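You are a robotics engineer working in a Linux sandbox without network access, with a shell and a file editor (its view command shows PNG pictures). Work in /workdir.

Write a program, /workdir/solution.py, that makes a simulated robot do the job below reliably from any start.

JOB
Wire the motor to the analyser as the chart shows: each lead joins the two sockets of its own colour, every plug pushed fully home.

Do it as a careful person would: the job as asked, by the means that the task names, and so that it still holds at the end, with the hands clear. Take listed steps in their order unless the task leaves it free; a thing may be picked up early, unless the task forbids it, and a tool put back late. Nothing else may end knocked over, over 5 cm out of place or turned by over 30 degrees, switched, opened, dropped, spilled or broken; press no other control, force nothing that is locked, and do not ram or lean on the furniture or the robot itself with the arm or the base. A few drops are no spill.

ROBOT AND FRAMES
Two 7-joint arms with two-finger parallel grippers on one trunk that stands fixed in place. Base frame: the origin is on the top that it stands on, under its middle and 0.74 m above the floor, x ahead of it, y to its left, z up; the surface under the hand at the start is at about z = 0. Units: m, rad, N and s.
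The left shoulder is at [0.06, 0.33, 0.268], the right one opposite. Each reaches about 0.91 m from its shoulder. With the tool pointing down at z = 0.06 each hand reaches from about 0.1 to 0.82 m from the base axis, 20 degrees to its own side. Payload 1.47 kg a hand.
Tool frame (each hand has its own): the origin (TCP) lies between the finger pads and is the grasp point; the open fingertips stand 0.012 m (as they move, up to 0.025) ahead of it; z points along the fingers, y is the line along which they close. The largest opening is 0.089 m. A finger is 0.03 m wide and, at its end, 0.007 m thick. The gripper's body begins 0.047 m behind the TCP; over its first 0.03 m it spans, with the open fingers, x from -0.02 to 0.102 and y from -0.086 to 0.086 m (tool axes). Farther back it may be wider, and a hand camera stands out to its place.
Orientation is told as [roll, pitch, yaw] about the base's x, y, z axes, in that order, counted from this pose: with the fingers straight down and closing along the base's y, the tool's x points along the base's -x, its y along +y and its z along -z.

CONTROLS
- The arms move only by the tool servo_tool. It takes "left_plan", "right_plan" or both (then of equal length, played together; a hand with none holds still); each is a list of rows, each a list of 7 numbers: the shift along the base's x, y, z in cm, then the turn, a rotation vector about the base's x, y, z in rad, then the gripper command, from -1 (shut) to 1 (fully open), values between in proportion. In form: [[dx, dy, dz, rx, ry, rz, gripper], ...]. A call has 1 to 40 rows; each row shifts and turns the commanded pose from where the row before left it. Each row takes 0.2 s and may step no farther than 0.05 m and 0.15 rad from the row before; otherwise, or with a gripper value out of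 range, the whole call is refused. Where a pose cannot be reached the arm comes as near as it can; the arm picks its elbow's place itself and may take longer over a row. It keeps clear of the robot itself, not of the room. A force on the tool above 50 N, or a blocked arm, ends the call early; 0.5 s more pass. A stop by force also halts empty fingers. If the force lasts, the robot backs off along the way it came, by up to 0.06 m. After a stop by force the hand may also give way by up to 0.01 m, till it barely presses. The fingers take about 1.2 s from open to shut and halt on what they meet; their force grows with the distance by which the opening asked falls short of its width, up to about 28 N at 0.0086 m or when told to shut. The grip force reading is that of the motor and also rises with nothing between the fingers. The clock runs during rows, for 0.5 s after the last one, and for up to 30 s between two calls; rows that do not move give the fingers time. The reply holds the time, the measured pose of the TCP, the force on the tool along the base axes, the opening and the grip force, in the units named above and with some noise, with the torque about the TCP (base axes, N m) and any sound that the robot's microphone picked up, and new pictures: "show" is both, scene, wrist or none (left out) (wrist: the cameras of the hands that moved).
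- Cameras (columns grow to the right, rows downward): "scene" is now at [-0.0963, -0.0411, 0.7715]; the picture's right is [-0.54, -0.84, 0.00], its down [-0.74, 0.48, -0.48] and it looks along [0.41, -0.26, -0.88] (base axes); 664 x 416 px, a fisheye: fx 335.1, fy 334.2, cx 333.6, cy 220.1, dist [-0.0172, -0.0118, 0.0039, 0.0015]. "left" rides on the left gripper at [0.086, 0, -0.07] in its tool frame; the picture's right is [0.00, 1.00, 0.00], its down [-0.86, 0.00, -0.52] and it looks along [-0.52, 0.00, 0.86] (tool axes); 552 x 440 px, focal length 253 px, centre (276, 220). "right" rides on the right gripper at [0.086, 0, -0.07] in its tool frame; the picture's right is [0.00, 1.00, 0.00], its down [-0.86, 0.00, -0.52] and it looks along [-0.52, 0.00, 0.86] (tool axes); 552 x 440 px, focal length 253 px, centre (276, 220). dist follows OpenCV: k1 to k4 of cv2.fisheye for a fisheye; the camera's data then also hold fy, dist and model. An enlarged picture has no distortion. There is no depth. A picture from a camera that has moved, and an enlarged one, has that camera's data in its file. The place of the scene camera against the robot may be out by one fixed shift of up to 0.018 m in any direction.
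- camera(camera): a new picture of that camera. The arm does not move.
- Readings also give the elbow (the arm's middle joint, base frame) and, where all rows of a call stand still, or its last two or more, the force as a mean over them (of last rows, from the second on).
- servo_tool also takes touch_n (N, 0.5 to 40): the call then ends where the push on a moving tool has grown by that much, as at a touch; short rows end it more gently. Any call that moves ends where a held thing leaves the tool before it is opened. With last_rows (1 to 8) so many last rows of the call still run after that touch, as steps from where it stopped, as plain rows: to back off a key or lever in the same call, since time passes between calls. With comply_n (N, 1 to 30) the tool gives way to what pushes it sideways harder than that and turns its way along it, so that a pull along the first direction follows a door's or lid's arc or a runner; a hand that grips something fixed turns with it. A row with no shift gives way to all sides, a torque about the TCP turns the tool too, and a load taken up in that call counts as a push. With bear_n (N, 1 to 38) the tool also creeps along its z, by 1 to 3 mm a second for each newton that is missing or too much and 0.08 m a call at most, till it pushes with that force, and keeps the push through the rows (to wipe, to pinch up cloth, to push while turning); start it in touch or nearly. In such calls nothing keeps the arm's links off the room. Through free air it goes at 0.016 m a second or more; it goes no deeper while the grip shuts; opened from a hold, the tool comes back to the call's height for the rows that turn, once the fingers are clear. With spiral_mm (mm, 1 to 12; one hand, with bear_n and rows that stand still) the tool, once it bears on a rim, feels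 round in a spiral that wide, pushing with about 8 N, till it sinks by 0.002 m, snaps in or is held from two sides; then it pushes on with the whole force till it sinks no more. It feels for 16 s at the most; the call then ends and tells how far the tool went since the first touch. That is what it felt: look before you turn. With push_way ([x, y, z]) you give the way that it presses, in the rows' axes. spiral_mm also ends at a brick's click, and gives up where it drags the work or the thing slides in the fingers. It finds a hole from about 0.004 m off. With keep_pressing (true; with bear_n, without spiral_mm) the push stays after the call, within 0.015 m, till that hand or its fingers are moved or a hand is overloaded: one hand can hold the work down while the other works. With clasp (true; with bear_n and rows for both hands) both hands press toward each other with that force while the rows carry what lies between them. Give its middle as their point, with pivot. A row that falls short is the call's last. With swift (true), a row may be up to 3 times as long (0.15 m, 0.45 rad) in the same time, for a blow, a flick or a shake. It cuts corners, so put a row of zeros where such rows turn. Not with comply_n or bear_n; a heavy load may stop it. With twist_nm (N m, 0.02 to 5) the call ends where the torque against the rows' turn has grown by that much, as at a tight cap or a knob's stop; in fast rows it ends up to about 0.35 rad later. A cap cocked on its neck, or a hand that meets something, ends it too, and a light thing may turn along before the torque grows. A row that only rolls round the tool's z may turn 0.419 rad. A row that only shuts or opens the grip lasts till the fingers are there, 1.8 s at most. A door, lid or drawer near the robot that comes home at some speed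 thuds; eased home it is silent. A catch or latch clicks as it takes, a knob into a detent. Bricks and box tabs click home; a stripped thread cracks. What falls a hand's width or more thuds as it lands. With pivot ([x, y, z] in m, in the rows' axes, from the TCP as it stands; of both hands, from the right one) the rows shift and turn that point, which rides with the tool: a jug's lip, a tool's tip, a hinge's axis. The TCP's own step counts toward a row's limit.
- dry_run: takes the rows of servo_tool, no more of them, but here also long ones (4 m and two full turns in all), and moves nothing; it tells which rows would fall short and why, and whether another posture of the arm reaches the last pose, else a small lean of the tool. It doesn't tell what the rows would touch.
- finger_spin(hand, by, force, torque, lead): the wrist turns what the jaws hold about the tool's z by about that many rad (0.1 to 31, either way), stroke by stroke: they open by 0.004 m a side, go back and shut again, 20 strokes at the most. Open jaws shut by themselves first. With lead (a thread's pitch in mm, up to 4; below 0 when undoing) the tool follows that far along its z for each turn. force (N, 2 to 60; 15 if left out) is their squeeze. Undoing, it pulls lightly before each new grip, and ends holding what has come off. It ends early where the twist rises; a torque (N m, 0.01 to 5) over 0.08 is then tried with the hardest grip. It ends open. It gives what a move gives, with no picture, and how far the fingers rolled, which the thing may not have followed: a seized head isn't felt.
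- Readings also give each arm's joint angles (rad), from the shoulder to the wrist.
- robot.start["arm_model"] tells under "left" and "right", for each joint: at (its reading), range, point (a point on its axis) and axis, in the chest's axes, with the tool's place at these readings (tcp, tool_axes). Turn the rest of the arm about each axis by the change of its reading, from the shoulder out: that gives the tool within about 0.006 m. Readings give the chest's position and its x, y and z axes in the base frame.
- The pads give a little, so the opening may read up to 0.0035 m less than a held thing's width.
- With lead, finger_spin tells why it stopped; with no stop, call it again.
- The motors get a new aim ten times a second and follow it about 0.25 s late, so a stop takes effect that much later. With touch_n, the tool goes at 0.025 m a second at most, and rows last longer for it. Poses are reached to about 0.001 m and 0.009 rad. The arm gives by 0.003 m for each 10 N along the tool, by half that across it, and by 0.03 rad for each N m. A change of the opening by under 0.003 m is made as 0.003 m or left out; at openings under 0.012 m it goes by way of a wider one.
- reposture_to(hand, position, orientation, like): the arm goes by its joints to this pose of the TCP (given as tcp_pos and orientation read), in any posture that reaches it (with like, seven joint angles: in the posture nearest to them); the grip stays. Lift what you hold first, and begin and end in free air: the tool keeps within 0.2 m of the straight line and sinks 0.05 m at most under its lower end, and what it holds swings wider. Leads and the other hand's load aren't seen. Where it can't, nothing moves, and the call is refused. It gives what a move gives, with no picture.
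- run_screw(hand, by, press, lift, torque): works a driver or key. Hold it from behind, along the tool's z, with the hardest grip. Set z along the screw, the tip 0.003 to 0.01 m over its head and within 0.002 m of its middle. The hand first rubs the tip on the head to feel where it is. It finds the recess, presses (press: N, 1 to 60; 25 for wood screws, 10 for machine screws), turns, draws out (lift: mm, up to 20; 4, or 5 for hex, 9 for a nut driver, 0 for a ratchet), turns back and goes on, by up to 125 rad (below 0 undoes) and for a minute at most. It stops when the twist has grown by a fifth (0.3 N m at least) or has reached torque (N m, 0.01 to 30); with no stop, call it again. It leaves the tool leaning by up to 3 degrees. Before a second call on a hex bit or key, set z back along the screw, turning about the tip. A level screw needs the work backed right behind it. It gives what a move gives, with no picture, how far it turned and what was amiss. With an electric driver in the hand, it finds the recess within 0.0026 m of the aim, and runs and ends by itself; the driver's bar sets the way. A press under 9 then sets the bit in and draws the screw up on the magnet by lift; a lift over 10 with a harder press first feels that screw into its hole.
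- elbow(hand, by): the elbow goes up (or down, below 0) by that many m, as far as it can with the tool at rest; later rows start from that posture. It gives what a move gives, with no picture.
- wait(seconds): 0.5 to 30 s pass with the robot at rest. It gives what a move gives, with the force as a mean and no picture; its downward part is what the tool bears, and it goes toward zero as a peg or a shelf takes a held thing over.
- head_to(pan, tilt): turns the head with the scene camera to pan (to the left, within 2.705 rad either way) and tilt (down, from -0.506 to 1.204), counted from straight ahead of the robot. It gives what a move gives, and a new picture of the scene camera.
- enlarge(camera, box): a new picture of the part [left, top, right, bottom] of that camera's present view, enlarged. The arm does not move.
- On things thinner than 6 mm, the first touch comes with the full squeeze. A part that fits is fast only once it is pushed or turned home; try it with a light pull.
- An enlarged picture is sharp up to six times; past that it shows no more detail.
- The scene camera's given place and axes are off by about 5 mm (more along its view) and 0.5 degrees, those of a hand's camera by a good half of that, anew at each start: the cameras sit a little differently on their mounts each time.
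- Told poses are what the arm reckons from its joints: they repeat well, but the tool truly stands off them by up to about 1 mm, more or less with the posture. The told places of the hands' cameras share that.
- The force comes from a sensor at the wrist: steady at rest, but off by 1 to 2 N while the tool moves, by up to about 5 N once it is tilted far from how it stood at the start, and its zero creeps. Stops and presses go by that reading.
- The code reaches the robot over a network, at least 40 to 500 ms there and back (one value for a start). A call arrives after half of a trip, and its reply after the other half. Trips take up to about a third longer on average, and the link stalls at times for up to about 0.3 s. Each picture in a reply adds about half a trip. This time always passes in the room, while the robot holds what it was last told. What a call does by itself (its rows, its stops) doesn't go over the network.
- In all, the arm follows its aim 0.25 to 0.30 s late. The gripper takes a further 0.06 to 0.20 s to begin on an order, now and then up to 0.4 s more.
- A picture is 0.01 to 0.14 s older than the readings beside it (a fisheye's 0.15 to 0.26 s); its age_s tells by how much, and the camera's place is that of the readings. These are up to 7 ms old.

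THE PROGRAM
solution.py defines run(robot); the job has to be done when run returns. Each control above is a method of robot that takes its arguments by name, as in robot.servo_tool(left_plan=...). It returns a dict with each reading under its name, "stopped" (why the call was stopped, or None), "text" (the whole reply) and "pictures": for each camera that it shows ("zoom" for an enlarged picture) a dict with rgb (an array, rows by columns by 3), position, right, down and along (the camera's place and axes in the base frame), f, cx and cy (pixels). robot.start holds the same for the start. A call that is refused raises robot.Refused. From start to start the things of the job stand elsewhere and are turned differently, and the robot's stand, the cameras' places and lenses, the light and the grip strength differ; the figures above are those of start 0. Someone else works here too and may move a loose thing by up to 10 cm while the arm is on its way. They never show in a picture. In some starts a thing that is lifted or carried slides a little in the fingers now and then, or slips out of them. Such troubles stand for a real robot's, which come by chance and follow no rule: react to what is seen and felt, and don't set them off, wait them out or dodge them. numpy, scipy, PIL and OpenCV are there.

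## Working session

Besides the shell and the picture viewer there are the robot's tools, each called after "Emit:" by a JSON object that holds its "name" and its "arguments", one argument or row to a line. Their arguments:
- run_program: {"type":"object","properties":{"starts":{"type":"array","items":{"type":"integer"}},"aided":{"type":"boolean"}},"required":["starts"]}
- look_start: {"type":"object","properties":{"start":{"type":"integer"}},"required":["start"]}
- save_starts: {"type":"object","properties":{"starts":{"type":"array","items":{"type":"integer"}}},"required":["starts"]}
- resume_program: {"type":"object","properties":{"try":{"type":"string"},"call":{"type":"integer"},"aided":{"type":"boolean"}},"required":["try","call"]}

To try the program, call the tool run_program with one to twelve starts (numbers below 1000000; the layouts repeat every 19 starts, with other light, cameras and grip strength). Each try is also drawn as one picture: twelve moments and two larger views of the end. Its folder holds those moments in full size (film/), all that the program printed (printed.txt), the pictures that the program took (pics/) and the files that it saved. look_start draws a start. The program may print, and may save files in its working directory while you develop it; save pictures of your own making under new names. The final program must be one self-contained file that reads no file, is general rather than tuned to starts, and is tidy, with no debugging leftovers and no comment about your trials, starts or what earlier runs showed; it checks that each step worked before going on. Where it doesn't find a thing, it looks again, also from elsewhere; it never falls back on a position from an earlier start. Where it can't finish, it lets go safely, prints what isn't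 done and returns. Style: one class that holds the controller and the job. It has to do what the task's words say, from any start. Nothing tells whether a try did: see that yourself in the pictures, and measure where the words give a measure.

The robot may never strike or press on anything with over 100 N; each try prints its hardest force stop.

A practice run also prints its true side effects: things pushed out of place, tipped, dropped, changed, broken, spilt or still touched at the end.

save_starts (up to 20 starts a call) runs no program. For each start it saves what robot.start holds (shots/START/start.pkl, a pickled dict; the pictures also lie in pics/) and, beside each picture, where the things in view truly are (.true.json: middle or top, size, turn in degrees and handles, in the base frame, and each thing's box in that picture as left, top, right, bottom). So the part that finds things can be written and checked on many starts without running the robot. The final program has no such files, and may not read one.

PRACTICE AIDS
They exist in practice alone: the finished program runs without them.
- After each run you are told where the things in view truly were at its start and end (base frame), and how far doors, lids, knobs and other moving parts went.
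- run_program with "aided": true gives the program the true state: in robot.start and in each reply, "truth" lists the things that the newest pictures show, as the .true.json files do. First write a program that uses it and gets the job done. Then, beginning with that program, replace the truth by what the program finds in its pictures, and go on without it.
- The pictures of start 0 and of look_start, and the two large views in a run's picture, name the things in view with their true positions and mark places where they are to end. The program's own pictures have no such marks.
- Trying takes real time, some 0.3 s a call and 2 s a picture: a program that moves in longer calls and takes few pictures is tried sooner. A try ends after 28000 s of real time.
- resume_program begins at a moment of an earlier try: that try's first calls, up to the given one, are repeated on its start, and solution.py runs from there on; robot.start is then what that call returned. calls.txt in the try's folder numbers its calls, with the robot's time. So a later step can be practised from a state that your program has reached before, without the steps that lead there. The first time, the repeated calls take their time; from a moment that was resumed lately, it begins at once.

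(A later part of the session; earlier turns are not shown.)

```bash
cd /workdir/dev; cat parts/12_views.py parts/14_vision.py parts/16_plugs.py
```

```text
def project(view, points):
    x, y, z = np.moveaxis((points - view["position"]) @ view["axes"], -1, 0)
    if view.get("model") == "fisheye":
        r = np.maximum(np.hypot(x, y), 1e-9)
        angle = np.arctan2(r, z)
        scale = angle * np.polyval(np.r_[view["dist"][::-1], 1], angle ** 2) / r
    else:
        scale = 1 / np.maximum(z, 1e-6)
    return np.stack([view["f"] * x * scale + view["cx"], view.get("fy", view["f"]) * y * scale + view["cy"]], -1)


def corrected(view, error):
    """The view with its camera shifted and turned on its mount."""
    mount = view["mount"]
    return dict(view, position=view["position"] + mount @ error[:3], axes=turned(mount @ error[3:]) @ view["axes"])


def sample(view, points, image=None):
    """What the picture shows at points of the room; NaN outside the picture."""
    uv = (project(view, points) - 0.5).astype(np.float32).reshape(-1, points.shape[-2], 2)
    image = view["image"] if image is None else image
    out = cv2.remap(image, np.clip(uv, -9, 9999), None, cv2.INTER_LINEAR, borderValue=(np.nan,) * 3)
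    return out.reshape(points.shape[:-1] + image.shape[2:])


def ramp(value, start, end):
    return np.clip((value - start) / (end - start), 0, 1)


def paint(colours, name):
    """How surely colours (red, green, blue from 0 to 1) are of a paint; 0 where nothing is seen."""
    flat = np.nan_to_num(colours, nan=1.0).astype(np.float32).reshape(-1, 1, 3)
    hue, saturation, value = cv2.cvtColor(flat, cv2.COLOR_RGB2HSV).reshape(-1, 3).T.reshape((3,) + colours.shape[:-1])

    def hued(name):
        a, b, c, d = HUES[name]
        return ramp(hue, a, b) * ramp(hue, d, c)

    green = hued("green") * ramp(saturation, 0.08, 0.2) * ramp(saturation * value, 0.02, 0.05)
    vivid = ramp(saturation, 0.3, 0.5) * ramp(saturation * value, 0.1, 0.2)
    if name == "green":
        return green
    if name == "black":
        return ramp(value, 0.5, 0.3) * (1 - green) * (1 - vivid)
    if name == "silver":
        return ramp(value, 0.08, 0.2) * (1 - green) * (1 - vivid)
    if name == "white":
        return ramp(value, 0.4, 0.6) * ramp(saturation, 0.3, 0.18)
    if name == "vivid":
        return vivid * (1 - green)
    if name == "gold":
        return hued(name) * ramp(saturation, 0.1, 0.3)
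    return hued(name) * vivid


def circle(corners):
    angles = (np.arange(corners) + 0.5) * 2 * np.pi / corners
    return np.column_stack([np.cos(angles), np.sin(angles)])


def oblong(half_x, half_y, rounding):
    return np.sign(circle(12)) * (half_x - rounding, half_y - rounding) + rounding * circle(12)


def solid(*sections):
    """The corners of a convex part from its cross-sections, each a z and an outline."""
    return np.array([(x, y, z) for z, outline in sections for x, y in outline])


def plug_parts(lead):
    """A plug's body, boot and pin from the middle of its shoulder, z along the pin and y across its wider side."""
    boot = solid((-0.0342, 0.00285 * circle(12)), (-0.024, 0.0043 * circle(12))), lead
    if lead == "black":
        body, end, tongue = oblong(0.006, 0.0085, 0.0012), oblong(0.0051, 0.0076, 0.0006), oblong(0.00225, 0.006, 0.0003)
        return [(solid((-0.024, end), (-0.023, body), (-0.001, body), (0, end)), lead), boot,
                (solid((0, tongue), (0.0075, tongue), (0.009, tongue * (0.6, 0.9))), "silver")]
    body, pin = 0.00704 * circle(8), 0.0018 * circle(12)
    return [(solid((-0.0242, 0.74 * body), (-0.022, body), (-0.0012, body), (0, 0.9 * body)), lead), boot,
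            (solid((0, pin), (0.0118, pin), (0.0137, 0.68 * pin)), "gold")]


def socket_mark(y, colour):
    edge = oblong(0.008, 0.0115, 0.002) if colour == "black" else 0.00925 * circle(24)
    return solid((FACE, edge + (ROW, y))), colour


def rig_parts():
    """The marks on the rig's white faces: sockets, keys and display."""
    sockets = [socket_mark(y, "vivid") for places in ROUND_SOCKETS.values() for y in places]
    sockets += [socket_mark(y, "black") for y in FLAT_SOCKETS.values()]
    marks = [0.005 * circle(16) + (x, -0.128) for x in (0.0195, 0.0415)] + [oblong(0.0205, 0.046, 0.0001) + (0.031, -0.066)]
    return sockets + [(solid((FACE, mark)), "black") for mark in marks]


def outline(view, parts, pose):
    """Points on a thing's outline in a view: their places on the thing, outward normals and parts' numbers."""
    p, R = pose
    pixel = np.linalg.norm(p - view["position"]) / view["f"]
    hulls = []
    for corners, _ in parts:
        uv = project(view, corners @ R.T + p).clip(-1e4, 1e4).astype(np.float32)
        order = cv2.convexHull(uv, returnPoints=False)[:, 0]
        way = np.roll(uv[order], -1, 0) - uv[order]
        hulls.append((corners[order], uv[order], np.linalg.norm(way, axis=1), unit(way)[:, ::-1] * (1, -1)))
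    found = []
    for k, (corners, uv, length, normal) in enumerate(hulls):
        ends = np.cumsum(length)
        at = np.arange(0.5, ends[-1], max(0.001 / pixel, 1.5))
        side = np.searchsorted(ends, at)
        back = ((ends[side] - at) / np.maximum(length[side], 1e-9))[:, None]
        after = (side + 1) % len(uv)
        spots = uv[after] + back * (uv[side] - uv[after])
        clear = np.ones(len(at), bool)
        for _, other, _, outward in hulls[:k] + hulls[k + 1:]:
            clear &= (spots @ outward.T - (other * outward).sum(1)).max(1) > 0.0004 / pixel
        points = corners[after] + back * (corners[side] - corners[after])
        found.append((points[clear], normal[side][clear], np.full(clear.sum(), k)))
    return [np.concatenate(column) for column in zip(*found)]


def edges(view, parts, pose, reach):
    """Looks across a thing's outline for its true edge. Gives points, normals, the edge's pixels and its strength."""
    points, normals, part = outline(view, parts, pose)
    placed = points @ pose[1].T + pose[0]
    uv = project(view, placed)
    seen = ((uv > 3) & (uv < np.array(view["image"].shape[1::-1]) - 3)).all(1)
    points, normals, part, uv = points[seen], normals[seen], part[seen], uv[seen]
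    if not seen.any():
        return points, normals, uv, np.zeros(0), 1.0
    pixel = np.linalg.norm(placed[seen] - view["position"], axis=1).mean() / view["f"]
    step = max(reach / pixel / 10, 0.5)
    span, half = max(int(reach / pixel / step), 3), int(np.clip(np.ceil(1.5 / step), 2, 3))
    across = np.arange(-span - half, span + half + 1) * step
    grid = (uv[:, None, None] - 0.5 + across[:, None, None] * normals[:, None, None]
            + max(step, 0.7) * np.array([[-1], [0], [1]]) * (normals[:, ::-1] * (1, -1))[:, None, None])
    profile = cv2.remap(view["image"], grid.astype(np.float32).reshape(len(uv), -1, 2), None, cv2.INTER_LINEAR,
                        borderMode=cv2.BORDER_REPLICATE).reshape(len(uv), -1, 3, 3).mean(2)
    window = np.lib.stride_tricks.sliding_window_view(profile, half, axis=1).mean(-1)
    inner, outer = window[:, :-half - 1], window[:, half + 1:]
    change = np.linalg.norm(inner - outer, axis=-1) / np.clip((inner + outer).mean(-1) + 0.2, 0, 1)
    gate = np.zeros_like(change)
    for name in {name for _, name in parts}:
        mine = np.isin(part, [k for k, (_, other) in enumerate(parts) if other == name])
        if mine.any():
            alike = 0.6 if name in ("gold", "silver") else 0.95
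            differs = 1 - alike * paint(outer[mine], name)
            if name == "black":
                differs = np.maximum(differs, ramp(outer[mine].sum(-1) / (inner[mine].sum(-1) + 0.03), 1.2, 1.8))
            gate[mine] = paint(inner[mine], name) * differs
    near = cv2.dilate(gate, np.ones((1, 3)))
    peak = change >= cv2.dilate(change, np.ones((1, 3)))
    strength = near * peak * ramp(change, 0.02, 0.2)
    rows = np.arange(len(uv))
    best = (strength * np.exp(-0.5 * np.linspace(-1, 1, 2 * span + 1) ** 2))[:, 1:-1].argmax(1) + 1
    before, top, after = (change[rows, best + k] for k in (-1, 0, 1))
    offset = best - span + np.clip(0.5 * (before - after) / np.minimum(before - 2 * top + after, -1e-6), -0.5, 0.5)
    return points, normals, uv + step * offset[:, None] * normals, strength[rows, best], pixel


def fit(arrange, spread, reaches=NEAR):
    """Moves models onto the edges in pictures.

    arrange(x) lists (view, parts, pose) for the parameters x, which are near zero within `spread`.
    Gives x and, for each entry of the list, the share of its outline that was found in place.
    """
    spread = np.asarray(spread, float)
    x = np.zeros(len(spread))
    for reach in reaches:
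        matches = [edges(*entry, reach) for entry in arrange(x)]

        def misses(x):
            return np.concatenate([
                ((project(view, points @ R.T + p) - found) * normals).sum(1) * pixel
                for (view, _, (p, R)), (points, normals, found, _, pixel) in zip(arrange(x), matches)])

        miss = misses(x)
        slope = np.column_stack([(misses(x + 1e-3 * nudge) - miss) / 1e-3 for nudge in np.diag(spread)])
        strength = np.concatenate([m[3] for m in matches])
        noise = np.concatenate([np.full(len(m[3]), 0.00015 + 0.3 * m[4]) for m in matches])
        change = np.zeros(len(x))
        scale = np.maximum(0.25 * reach, noise)
        for _ in range(8):
            weight = 0.15 * strength / (scale * noise) / (1 + ((miss + slope @ change) / scale) ** 2)
            change = -np.linalg.solve(slope.T * weight @ slope + np.eye(len(x)), slope.T @ (weight * miss) + x / spread)
        x = x + change * spread
    good = strength * np.exp(-0.5 * ((miss + slope @ change) / (1.3 * noise)) ** 2)
    shares = np.split(good, np.cumsum([len(m[3]) for m in matches])[:-1])
    return x, [share.sum() / max(len(share), 40) for share in shares]


def nudged(pose, x):
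    """A pose shifted by x[:3] and turned by x[3:6], both along its own axes."""
    return pose[0] + pose[1] @ x[:3], pose[1] @ turned(x[3:6])


def stencil(res, *patches):
    """A pattern from patches (x from, x to, y from, y to, value); later ones cover earlier ones."""
    reach = np.abs(np.array(patches)[:, :4]).reshape(-1, 2, 2).max((0, 2))
    x, y = np.meshgrid(*(np.arange(-n, n + 1) * res for n in np.ceil(reach / res)), indexing="ij")
    pattern = np.zeros(x.shape, np.float32)
    for x0, x1, y0, y1, value in patches:
        pattern[(x >= x0) & (x <= x1) & (y >= y0) & (y <= y1)] = value
    return np.where(pattern > 0, pattern / pattern[pattern > 0].sum(), pattern / -pattern[pattern < 0].sum())


def level_grid(middle, half, res):
    x, y = np.meshgrid(*(np.arange(-h, h, res) for h in half), indexing="ij")
    return np.stack([x, y, 0 * x], -1) + middle


def search(plan, pattern, yaws):
    """For each cell of a plan, the best score of a pattern turned about its middle, and the yaw of that."""
    size = int(np.hypot(*pattern.shape)) // 2 * 2 + 1
    scores = []
    for yaw in yaws:
        warp = cv2.getRotationMatrix2D((np.array(pattern.shape[::-1]) - 1) / 2, np.degrees(yaw), 1)
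        warp[:, 2] += (size - np.array(pattern.shape[::-1])) / 2
        kernel = cv2.warpAffine(pattern, warp, (size, size))
        scores.append(cv2.filter2D(plan.astype(np.float32), -1, kernel, borderType=cv2.BORDER_CONSTANT))
    return np.max(scores, 0), np.asarray(yaws)[np.argmax(scores, 0)]


def plug_axes(direction, roll=0.0):
    """Axes of a plug whose pin points that way: x upward, y level but for the roll."""
    across = unit(np.cross(direction, UP + 1e-6))
    return np.column_stack([np.cross(across, direction), across, direction]) @ about(2, roll)


def pitch_of(axes):
    """The angle between the fingers and the pin of a plug whose axes are given in the tool's."""
    return np.arctan2(axes[0, 2], axes[2, 2])


def rest_height(parts, axes):
    return -min((corners @ axes[2]).min() for corners, _ in parts)


def finger_hulls(width):
    """Convex parts of the gripper that its own camera sees, in tool axes."""
    hulls = [[(x, y, z) for x in (-0.04, 0.036) for y in (-0.06, 0.06) for z in (-0.06, -0.04)]]
    for side in (-1, 1):
        inner = width / 2 - 0.001
        finger = [(inner, -0.02), (inner, 0.026), (inner + 0.01, 0.026), (inner + 0.017, 0.02), (inner + 0.02, -0.03)]
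        links = [(inner, -0.012), (inner + 0.02, -0.012), (0.088, -0.05), (0.01, -0.05)]
        hulls += [[(x, side * y, z) for x in (-0.017, 0.017) for y, z in part] for part in (finger, links)]
    return [np.array(hull) for hull in hulls]


def box_corners(centre, axes, half):
    return centre + np.array([(x, y, z) for x in (-1, 1) for y in (-1, 1) for z in (-1, 1)]) * half @ axes.T


def likeness(maps, lead, middles, directions):
    """How well plugs with these body middles and pin directions agree with the paint maps of views."""
    half = 0.0085 if lead == "black" else 0.0065
    pin = 0.004 if lead == "black" else 0.0
    inside = [(s, t * half) for s in (-0.009, -0.003, 0.003, 0.009) for t in (-0.65, 0, 0.65)]
    inside += [(-0.015, -0.002), (-0.015, 0.002), (-0.019, 0), (-0.023, 0), (-0.028, 0)]
    outside = [(s, t * (half + 0.003)) for s in (-0.009, 0, 0.009) for t in (-1, 1)]
    outside += [(s, t) for s in (-0.019, 0.017, 0.021) for t in (-0.006, 0.006)] + [(0.031, 0), (0.035, 0)]
    metal = [(s, t * pin) for s in (0.016, 0.019) for t in (-1, 1)]
    s, t = np.array(inside + outside + metal).T
    a, b = len(inside), len(inside) + len(outside)
    score = 0
    for view, colours in maps:
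        side = unit(np.cross(directions, middles - view["position"]))
        points = middles[:, None] + s[:, None] * directions[:, None] + t[:, None] * side[:, None]
        seen = np.nan_to_num(sample(view, points, colours))
        score = score + seen[:, :a, 0].mean(1) - seen[:, a:b, 0].mean(1) + 0.25 * seen[:, b:, 1].mean(1)
    return score / len(maps)
```

```bash
cd /workdir/dev; cat parts/20_class.py parts/30_arm.py parts/40_look.py parts/45_survey.py
```

```text
class Wiring:
    def __init__(self, robot):
        self.robot = robot
        self.now = robot.start
        model = robot.start["arm_model"]
        self.shoulder = {h: np.add(robot.start["chest position"], model[h]["point"][0]) for h in HANDS}
        self.limits = {h: np.array(model[h]["range"]) for h in HANDS}
        self.opening = {h: FULL_WIDTH for h in HANDS}
        self.snapped = False
        self.trail = None
        self.mount_error = {camera: np.zeros(6) for camera in (*HANDS, "scene")}
        self.last_view = {camera: self.as_view(camera, robot.start["pictures"][camera]) for camera in HANDS}
        self.room = [box(low, high) for low, high in POST_BOXES]
        self.rig = None
        self.sockets = {}
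        self.plugged = []
        self.loose = {}
        self.shown_by = {}
        self.table = self.bench = None

    def socket_pose(self, name, rig=None):
        origin, axes = rig or self.rig
        return origin + axes @ (ROW, self.sockets[name], FACE), axes

    # ------------------------------------------------------------------ arm model

    def frames(self, hand, q):
        q = np.asarray(q, float)
        R = np.broadcast_to(np.eye(3), q.shape[:-1] + (3, 3))
        t = np.broadcast_to(self.shoulder[hand], q.shape[:-1] + (3,))
        Rs, ts = [R], [t]
        for i, point in enumerate(JOINT_POINTS):
            after = R @ (about(1, q[..., i]) if i % 2 else about(2, MIRROR[hand] * q[..., i]))
            t = t + (R - after) @ point
            R = after
            Rs.append(R)
            ts.append(t)
        return np.stack(Rs, -3), np.stack(ts, -2)

    def forward(self, hand, q):
        R, t = self.frames(hand, q)
        return R[..., 7, :, :] @ TCP + t[..., 7, :], R[..., 7, :, :] @ TOOL_AT_ZERO

    def balls(self, hand, q):
        R, t = self.frames(hand, q)
        local = np.vstack([LINK_BALLS[:, 1:4] * [1, MIRROR[hand], 1], TCP + HAND_BALLS[:, :3] @ TOOL_AT_ZERO])
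        return apply(R[..., BALL_LINK, :, :], local) + t[..., BALL_LINK, :]

    def postures(self, hand, p, R, step=0.06):
        """All sets of joint angles that reach a pose, sampled along the last joint."""
        s = MIRROR[hand]
        low, high = self.limits[hand].T
        q7 = np.tile(np.arange(low[6], high[6], step), 4)
        branch, flip = np.repeat([[1, -1, 1, -1], [1, 1, -1, -1]], len(q7) // 4, axis=1)
        R6 = R @ TOOL_AT_ZERO @ about(2, -s * q7)
        reach = p + R6 @ (WRIST - TCP) - self.shoulder[hand]
        fore = WRIST - ELBOW
        a, b = np.linalg.norm(ELBOW), np.linalg.norm(fore)
        with np.errstate(invalid="ignore", divide="ignore"):
            q4 = np.arccos(((reach ** 2).sum(1) - a * a - b * b) / (2 * a * b))
            q4 += np.arctan2(ELBOW[0], ELBOW[2]) - np.arctan2(fore[0], fore[2])
            R4 = about(1, q4)
            u0, u = unit(ELBOW + R4 @ fore), unit(reach)
            cos = (R4[:, :, 2] * u0).sum(1)
            n0 = unit(R4[:, :, 2] - cos[:, None] * u0)
            along = (R6[:, :, 1] * u).sum(1)
            across = unit(R6[:, :, 1] - along[:, None] * u)
            c = -cos * along / np.sqrt((1 - cos ** 2) * (1 - along ** 2))
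            n = c[:, None] * across + (branch * np.sqrt(1 - c * c))[:, None] * np.cross(u, across)
        R3 = np.stack([u, n, np.cross(u, n)], -1) @ np.stack([u0, n0, np.cross(u0, n0)], -2)
        rest = np.swapaxes(R3 @ R4, 1, 2) @ R6
        q = np.column_stack([
            s * np.arctan2(flip * R3[:, 1, 2], flip * R3[:, 0, 2]), flip * np.arccos(np.clip(R3[:, 2, 2], -1, 1)),
            s * np.arctan2(flip * R3[:, 2, 1], -flip * R3[:, 2, 0]), q4,
            s * np.arctan2(-rest[:, 0, 1], rest[:, 1, 1]), np.arctan2(-rest[:, 2, 0], rest[:, 2, 2]), q7])
        return q[((q > low) & (q < high)).all(1)]

    def follow(self, hand, q, p, R):
        """The least joint motion from the postures q to a near pose, as the robot's servo makes it."""
        for _ in range(2):
            Rs, ts = self.frames(hand, q)
            tcp = Rs[..., 7, :, :] @ TCP + ts[..., 7, :]
            axes = np.stack([Rs[..., i, :, 1] if i % 2 else MIRROR[hand] * Rs[..., i, :, 2] for i in range(7)], -2)
            points = apply(Rs[..., :7, :, :], JOINT_POINTS) + ts[..., :7, :]
            Jt = np.concatenate([np.cross(axes, tcp[..., None, :] - points), axes], -1)
            D = R @ np.swapaxes(Rs[..., 7, :, :] @ TOOL_AT_ZERO, -1, -2)
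            turn = (D - np.swapaxes(D, -1, -2))[..., [2, 0, 1], [1, 2, 0]] / 2
            miss = np.concatenate([p - tcp, turn], -1)[..., None]
            q = q + (Jt @ np.linalg.solve(np.swapaxes(Jt, -1, -2) @ Jt + 1e-5 * np.eye(6), miss))[..., 0]
        return q

    def standing_plugs(self):
        return [box((-0.007, -0.008, 0), (0.007, 0.008, 0.036), *self.socket_pose(socket)) for socket in self.plugged]

    def obstacles(self):
        rig = [box(low, high, *self.rig) for low, high in RIG_BOXES] if self.rig else []
        return self.room + rig + self.standing_plugs()

    def clearance(self, hand, q, floor=0.0):
        """Room to spare in postures q (m): to the world, the other arm, the arm itself and the joints' ends."""
        balls = self.balls(hand, q)
        moving = BALL_LINK >= 2
        centres, reach = balls[..., moving, :], (BALL_RADIUS + BALL_MARGIN)[moving]
        other = HANDS[hand == "left"]
        others = self.balls(other, self.joints(other))
        apart = (centres ** 2).sum(-1)[..., None] - 2 * centres @ others.T + (others ** 2).sum(-1)
        gap = np.minimum(box_gap(centres, self.obstacles()), (np.sqrt(apart) - BALL_RADIUS - 0.02).min(-1))
        gap = np.minimum(gap, centres[..., 2] - floor * (BALL_LINK[moving] >= 5))
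        i, j = SELF_PAIRS
        own = np.linalg.norm(balls[..., i, :] - balls[..., j, :], axis=-1) - BALL_RADIUS[i] - BALL_RADIUS[j] - 0.01
        low, high = self.limits[hand].T
        ends = 0.15 * (np.minimum(q - low, high - q).min(-1) - 0.04)
        return np.minimum(np.minimum((gap - reach).min(-1), own.min(-1)), ends)

    def trace(self, hand, q, poses):
        """Plays a way of the tool from the postures q. Gives the postures at its end and the least clearance."""
        q = np.array(q, float, ndmin=2)
        least = self.clearance(hand, q)
        for p, R in steps(poses, 0.035, 0.2):
            live = np.flatnonzero(least > -0.03)
            if not len(live):
                break
            after = self.follow(hand, q[live], p, R)
            smooth = 0.2 * (0.55 - np.abs(after - q[live]).max(-1))
            least[live] = np.minimum(least[live], np.minimum(smooth, self.clearance(hand, after)))
            q[live] = after
        return q, least

    def free_air(self, hand, q):
        """Clearance of an empty hand that has to stay above the cords."""
        p, R = self.forward(hand, q)
        tips = p + 0.005 * R[..., 2]
        fingers = np.minimum(box_gap(tips, self.obstacles()) - 0.045, tips[..., 2] - 0.02 - CORD_HEIGHT)
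        return np.minimum(self.clearance(hand, q, CORD_HEIGHT - 0.02), fingers)

    def route(self, hand, start, goal):
        """Postures to pass on a free way by the joints, or None."""
        t = np.linspace(0, 1, 16)[:, None, None]
        need = min(0.005, *(self.free_air(hand, np.array([start, goal])) - 0.004))
        if self.free_air(hand, start + 0.5 * np.r_[t, t + 1] * (goal - start)).min() >= need:
            return [goal]
        rng = np.random.default_rng(0)
        for spread in (0.25, 0.5, 0.9):
            share = rng.uniform(0, 0.7, (80, 1))
            vias = (1 - share) * (start + goal) / 2 + share * PARKED + rng.normal(0, spread, (80, 7))
            vias = vias[self.free_air(hand, vias) > 0.015]
            for end in (start, goal):
                vias = vias[self.free_air(hand, end + t * (vias - end)).min(0) >= need]
            if len(vias):
                length = np.abs(vias - start).max(1) + np.abs(vias - goal).max(1)
                return [vias[length.argmin()], goal]
        return None

    # ------------------------------------------------------------------ moving

    def joints(self, hand):
        return np.array(self.now[hand + "_joint angles"])

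    def pose(self, hand):
        turn = Rotation.from_euler("xyz", self.now[hand + "_orientation"]).as_matrix()
        return np.array(self.now[hand + "_tcp_pos"]), turn @ TOOL_DOWN

    def force(self, hand):
        return np.array(self.now[hand + "_ft_force"])

    def width(self, hand):
        return self.now[hand + "_width"]

    def play(self, hand, rows, **options):
        """Runs rows of shift (m) and turn. Returns why they were stopped, if they were."""
        grip = float(np.clip(2 * self.opening[hand] / FULL_WIDTH - 1, -1, 1))
        rows = [[float(x) for x in (*np.multiply(row[:3], 100), *row[3:], grip)] for row in rows]
        for first in range(0, len(rows), 40):
            self.now = self.robot.servo_tool(**{hand + "_plan": rows[first:first + 40]}, **options)
            self.snapped |= "snap" in self.now["text"]
            if self.now["stopped"]:
                break
        return self.now["stopped"]

    def glide(self, hand, *poses, pace=0.03, touch=None):
        """Moves the tool through the poses if its way is free. Tells whether it met something, when it feels."""
        poses = [self.pose(hand), *poses]
        at_start = self.clearance(hand, self.joints(hand))
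        if self.trace(hand, self.joints(hand), poses)[1][0] < min(-0.005, at_start - 0.002):
            raise RuntimeError("the arm's way is not free")
        way = poses[:1] + steps(poses, pace, min(0.14, 8 * pace))
        rows = [np.r_[p1 - p0, turn_between(R0, R1)] for (p0, R0), (p1, R1) in zip(way, way[1:])]
        stopped = self.play(hand, rows, **({"touch_n": touch} if touch else {}))
        if stopped and touch and "as much as was asked" in stopped:
            return True
        if stopped:
            raise RuntimeError(stopped)
        if np.linalg.norm(self.pose(hand)[0] - poses[-1][0]) > 0.015:
            raise RuntimeError("the arm fell short")
        return False

    def shift(self, hand, by, **options):
        p, R = self.pose(hand)
        return self.glide(hand, (p + by, R), **options)

    def set_opening(self, hand, width):
        self.opening[hand] = width
        self.play(hand, [STILL] * 2)

    def travel(self, hand, goal):
        """Takes the empty hand to a posture through free air."""
        way = self.route(hand, self.joints(hand), goal)
        if way is None:
            raise RuntimeError("no free way for the arm")
        for end in way:
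            start = self.joints(hand)
            t = np.linspace(0, 1, 13)[:, None]
            tips = self.forward(hand, start + t * (end - start))[0]
            bow = np.linalg.norm(tips - tips[0] - t * (tips[-1] - tips[0]), axis=1).max()
            sag = min(tips[0, 2], tips[-1, 2]) - tips[:, 2].min()
            parts = int(np.ceil(np.sqrt(max(bow / 0.15, sag / 0.035, 1e-6))))
            for q in np.linspace(start, end, parts + 1)[1:]:
                p, R = self.forward(hand, q)
                angles = Rotation.from_matrix(R @ TOOL_DOWN).as_euler("xyz")
                self.now = self.robot.reposture_to(
                    hand=hand, position=p.tolist(), orientation=angles.tolist(), like=q.tolist())
                if self.now["stopped"]:
                    raise RuntimeError(self.now["stopped"])

    def park(self, hand):
        if np.abs(self.joints(hand) - PARKED)[:6].max() > 0.1:
            self.travel(hand, np.r_[PARKED[:6], np.clip(self.joints(hand)[6], -2.6, 2.6)])

    def easiest(self, hand, postures, spare):
        """How good postures are: roomy first, then near to where the arm is."""
        away = np.abs(postures - self.joints(hand))
        return np.minimum(spare, 0.03) - 0.004 * away[:, :6].max(1) - 0.001 * away.sum(1)

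    def go_to(self, hand, p, R):
        postures = self.postures(hand, p, R)
        spare = self.free_air(hand, postures)
        if not (spare > 0).any():
            return False
        postures, spare = postures[spare > 0], spare[spare > 0]
        self.travel(hand, postures[self.easiest(hand, postures, spare).argmax()])
        return True

    # ------------------------------------------------------------------ pictures

    def as_view(self, camera, picture):
        view = dict(picture, camera=camera, position=np.array(picture["position"]),
                    axes=np.column_stack([picture["right"], picture["down"], picture["along"]]),
                    image=np.float32(picture["rgb"]) / 255, mount=np.eye(3))
        if camera in HANDS:
            view["tcp"], view["mount"] = self.pose(camera)
            view["width"] = self.width(camera)
        return corrected(view, self.mount_error[camera])

    def see(self, camera):
        self.last_view[camera] = self.as_view(camera, self.robot.camera(camera=camera)["pictures"][camera])
        return self.last_view[camera]

    def zoom(self, camera, target, size):
        """An enlarged view that spans `size` metres round a point."""
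        whole = self.last_view[camera]
        if camera in HANDS:
            p, R = self.pose(camera)
            target = whole["tcp"] + whole["mount"] @ R.T @ (target - p)
        limit = np.array(whole["image"].shape[1::-1])
        side = np.clip(size * whole["f"] / np.linalg.norm(target - whole["position"]), limit[0] / 6, limit[1])
        span = np.array([side, side * limit[1] / limit[0] if camera in HANDS else side])
        corner = np.clip(project(whole, target) - span / 2, 0, limit - span)
        reply = self.robot.enlarge(camera=camera, box=[int(x) for x in (*corner, *(corner + span))])
        return self.as_view(camera, reply["pictures"]["zoom"])

    def look_from(self, hand, target, yaw, distance=0.3):
        """Brings the hand's camera over a point, with the fingers down and out of its sight."""
        R = tool_axes(yaw, 0)
        return self.go_to(hand, target - R @ (CAMERA_PLACE + distance * unit((-0.42, 0, 1))), R)

    # ------------------------------------------------------------------ the bench

    def find_room(self, view):
        """Takes the table's left and far edges for walls, and finds the chart's foot."""
        grid = level_grid((0.4, 0.05, 0), (0.6, 0.75), 0.004)
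        green = paint(sample(view, grid), "green")
        top = cv2.morphologyEx(np.uint8(green > 0.5), cv2.MORPH_OPEN, np.ones((5, 5)))
        _, labels, stats, _ = cv2.connectedComponentsWithStats(top)
        points = grid[(labels > 0) & (stats[labels, cv2.CC_STAT_AREA] > 0.1 * top.sum())][:, :2]
        yaw = np.radians((cv2.minAreaRect(points.astype(np.float32))[2] + 45) % 90 - 45)
        axes = about(2, yaw)
        low, high = np.percentile(points @ axes[:2, :2], (0.3, 99.7), axis=0)
        self.table = box((*low, -1), (*high, 1), axes=axes)
        self.room = [box(*corners) for corners in POST_BOXES]
        self.room += [box((high[0], -2, -1), (3, 2, 2), axes=axes), box((-2, high[1], -1), (2, 3, 2), axes=axes)]
        w = CHART_HALF
        foot = stencil(0.004, (-0.02, 0.016, -w - 0.025, w + 0.025, -1), (0, 0.016, -w, w, 1))
        score, yaws = search(paint(sample(view, grid), "white") - green, foot, np.radians(np.arange(-40, 41, 2)))
        cell = np.unravel_index(score.argmax(), score.shape)
        if score[cell] < 0.9:
            raise RuntimeError("the chart is not seen")
        board = about(2, yaws[cell]) @ about(1, CHART_LEAN)
        self.room.append(box((0, -w, 0), (0.1, w, CHART_LENGTH), grid[cell], board))

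    def find_rig(self, view):
        """Finds the rig anew by its white blocks and coloured rings."""
        grid = level_grid((0.32, 0, FACE), (0.3, 0.42), 0.003)
        colours = sample(view, grid)
        blocks = stencil(0.003, (-0.07, 0.07, -0.155, 0.155, -1),
                         (-0.06, -0.02, 0.014, 0.142, 1), (-0.06, 0.058, -0.142, -0.012, 1))
        rings = stencil(0.003, (ROW - 0.016, ROW + 0.016, -0.14, 0.14, -1),
                        *((ROW - 0.007, ROW + 0.007, y - 0.007, y + 0.007, 1) for y in sum(ROUND_SOCKETS.values(), ())))
        best = -np.inf
        for yaw in np.radians(np.arange(-45, 46, 2.5)):
            score = search(paint(colours, "white"), blocks, [yaw])[0] + search(paint(colours, "vivid"), rings, [yaw])[0]
            if score.max() > best:
                best, pose = score.max(), (grid[np.unravel_index(score.argmax(), score.shape)] - FACE * UP, about(2, yaw))
        if best < 0.6:
            raise RuntimeError("the rig is not seen")
        return pose

    def fit_rig(self, views, rig, reaches=NEAR):
        """The rig's pose fitted to views, and the best share of its marks that a view shows in place."""
        parts = rig_parts()
        x, shares = fit(lambda x: [(view, parts, nudged(rig, x)) for view in views],
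                        [0.005, 0.005, 0.001, 0.002, 0.002, 0.02], reaches)
        return nudged(rig, x), max(shares)

    def calibrate(self, hand):
        """Finds how a hand's camera sits on its mount, from views of the rig from two sides."""
        origin, axes = self.rig
        views = []
        for turn in (0, np.pi, np.pi / 2, -np.pi / 2):
            row, yaw = origin + axes @ (ROW, 0, FACE), heading(axes[:, 0]) + turn
            if len(views) < 2 and (self.look_from(hand, row, yaw, 0.27) or self.look_from(hand, row, yaw, 0.33)):
                views.append(self.zoom(hand, origin + FACE * UP, 0.45))
        self.park(hand)
        if not views:
            raise RuntimeError("the %s hand gets no view of the rig" % hand)
        found = [self.find_rig(view) for view in views]
        rig, parts = (np.mean([p for p, _ in found], 0), found[0][1]), rig_parts()

        def arrange(x):
            p, R = nudged(rig, np.r_[x[:2], 0, 0, 0, x[2]])
            return [(corrected(view, x[3:9]), parts, (p + slack, R)) for view, slack in zip(views, x[9:].reshape(-1, 3))]

        x, shares = fit(arrange, [0.01, 0.01, 0.05] + [0.003] * 3 + [0.005] * 3 + [0.0005] * 3 * len(views), ROUGH)
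        if min(shares) < 0.3:
            raise RuntimeError("the %s hand's views of the rig disagree" % hand)
        self.mount_error[hand] += x[3:9]
        self.rig = nudged(rig, np.r_[x[:2], 0, 0, 0, x[2]])

    def overview(self, x=0.24):
        """Enlarged views of the left and the right half of the bench."""
        for hand in HANDS:
            self.park(hand)
        return [self.zoom("scene", np.array([x, y, 0]), 0.5) for y in (0.21, -0.21)]

    def survey(self):
        """Clears the view, finds the bench, sets the cameras right and reads the sockets' colours."""
        side = max((self.balls("left", self.joints("left"))[:, 1] + BALL_RADIUS).max(), 0.47) + 0.025
        self.room = self.room[:len(POST_BOXES)] + [box((-2, side, -1), (2, 3, 2))]
        for hand in HANDS:
            self.park(hand)
        self.now = self.robot.head_to(pan=0, tilt=1.15)
        whole = self.see("scene")
        self.find_room(whole)
        self.rig = self.find_rig(whole)
        for hand in HANDS:
            self.calibrate(hand)
        whole, halves, parts = self.see("scene"), self.overview(), rig_parts()
        offset = np.r_[self.rig[0] - self.find_rig(whole)[0], 0, 0, 0]
        x, shares = fit(lambda x: [(corrected(view, offset + x), parts, self.rig) for view in halves],
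                        [0.01] * 3 + [0.009] * 3, ROUGH)
        if np.linalg.norm(offset) > 0.04 or max(shares) < 0.3:
            raise RuntimeError("the rig has moved")
        self.mount_error["scene"] += offset + x
        self.find_room(corrected(whole, offset + x))
        self.read_sockets([corrected(view, offset + x) for view in halves])

    def read_sockets(self, views):
        origin, axes = self.rig
        for block, places in ROUND_SOCKETS.items():
            rings = np.array([solid((FACE, (ROW, y) + 0.0065 * circle(16))) for y in places]) @ axes.T + origin
            seen = {lead: sum(paint(sample(view, rings), lead).mean(1) for view in views) for lead in PHASES}
            order = max(permutations(PHASES), key=lambda order: sum(seen[lead][k] for k, lead in enumerate(order)))
            if sum(seen[lead][k] > 0.2 for k, lead in enumerate(order)) < 2:
                raise RuntimeError("the sockets' colours are not seen")
            self.sockets.update({(lead, block): y for lead, y in zip(order, places)})
            self.sockets["black", block] = FLAT_SOCKETS[block]
```

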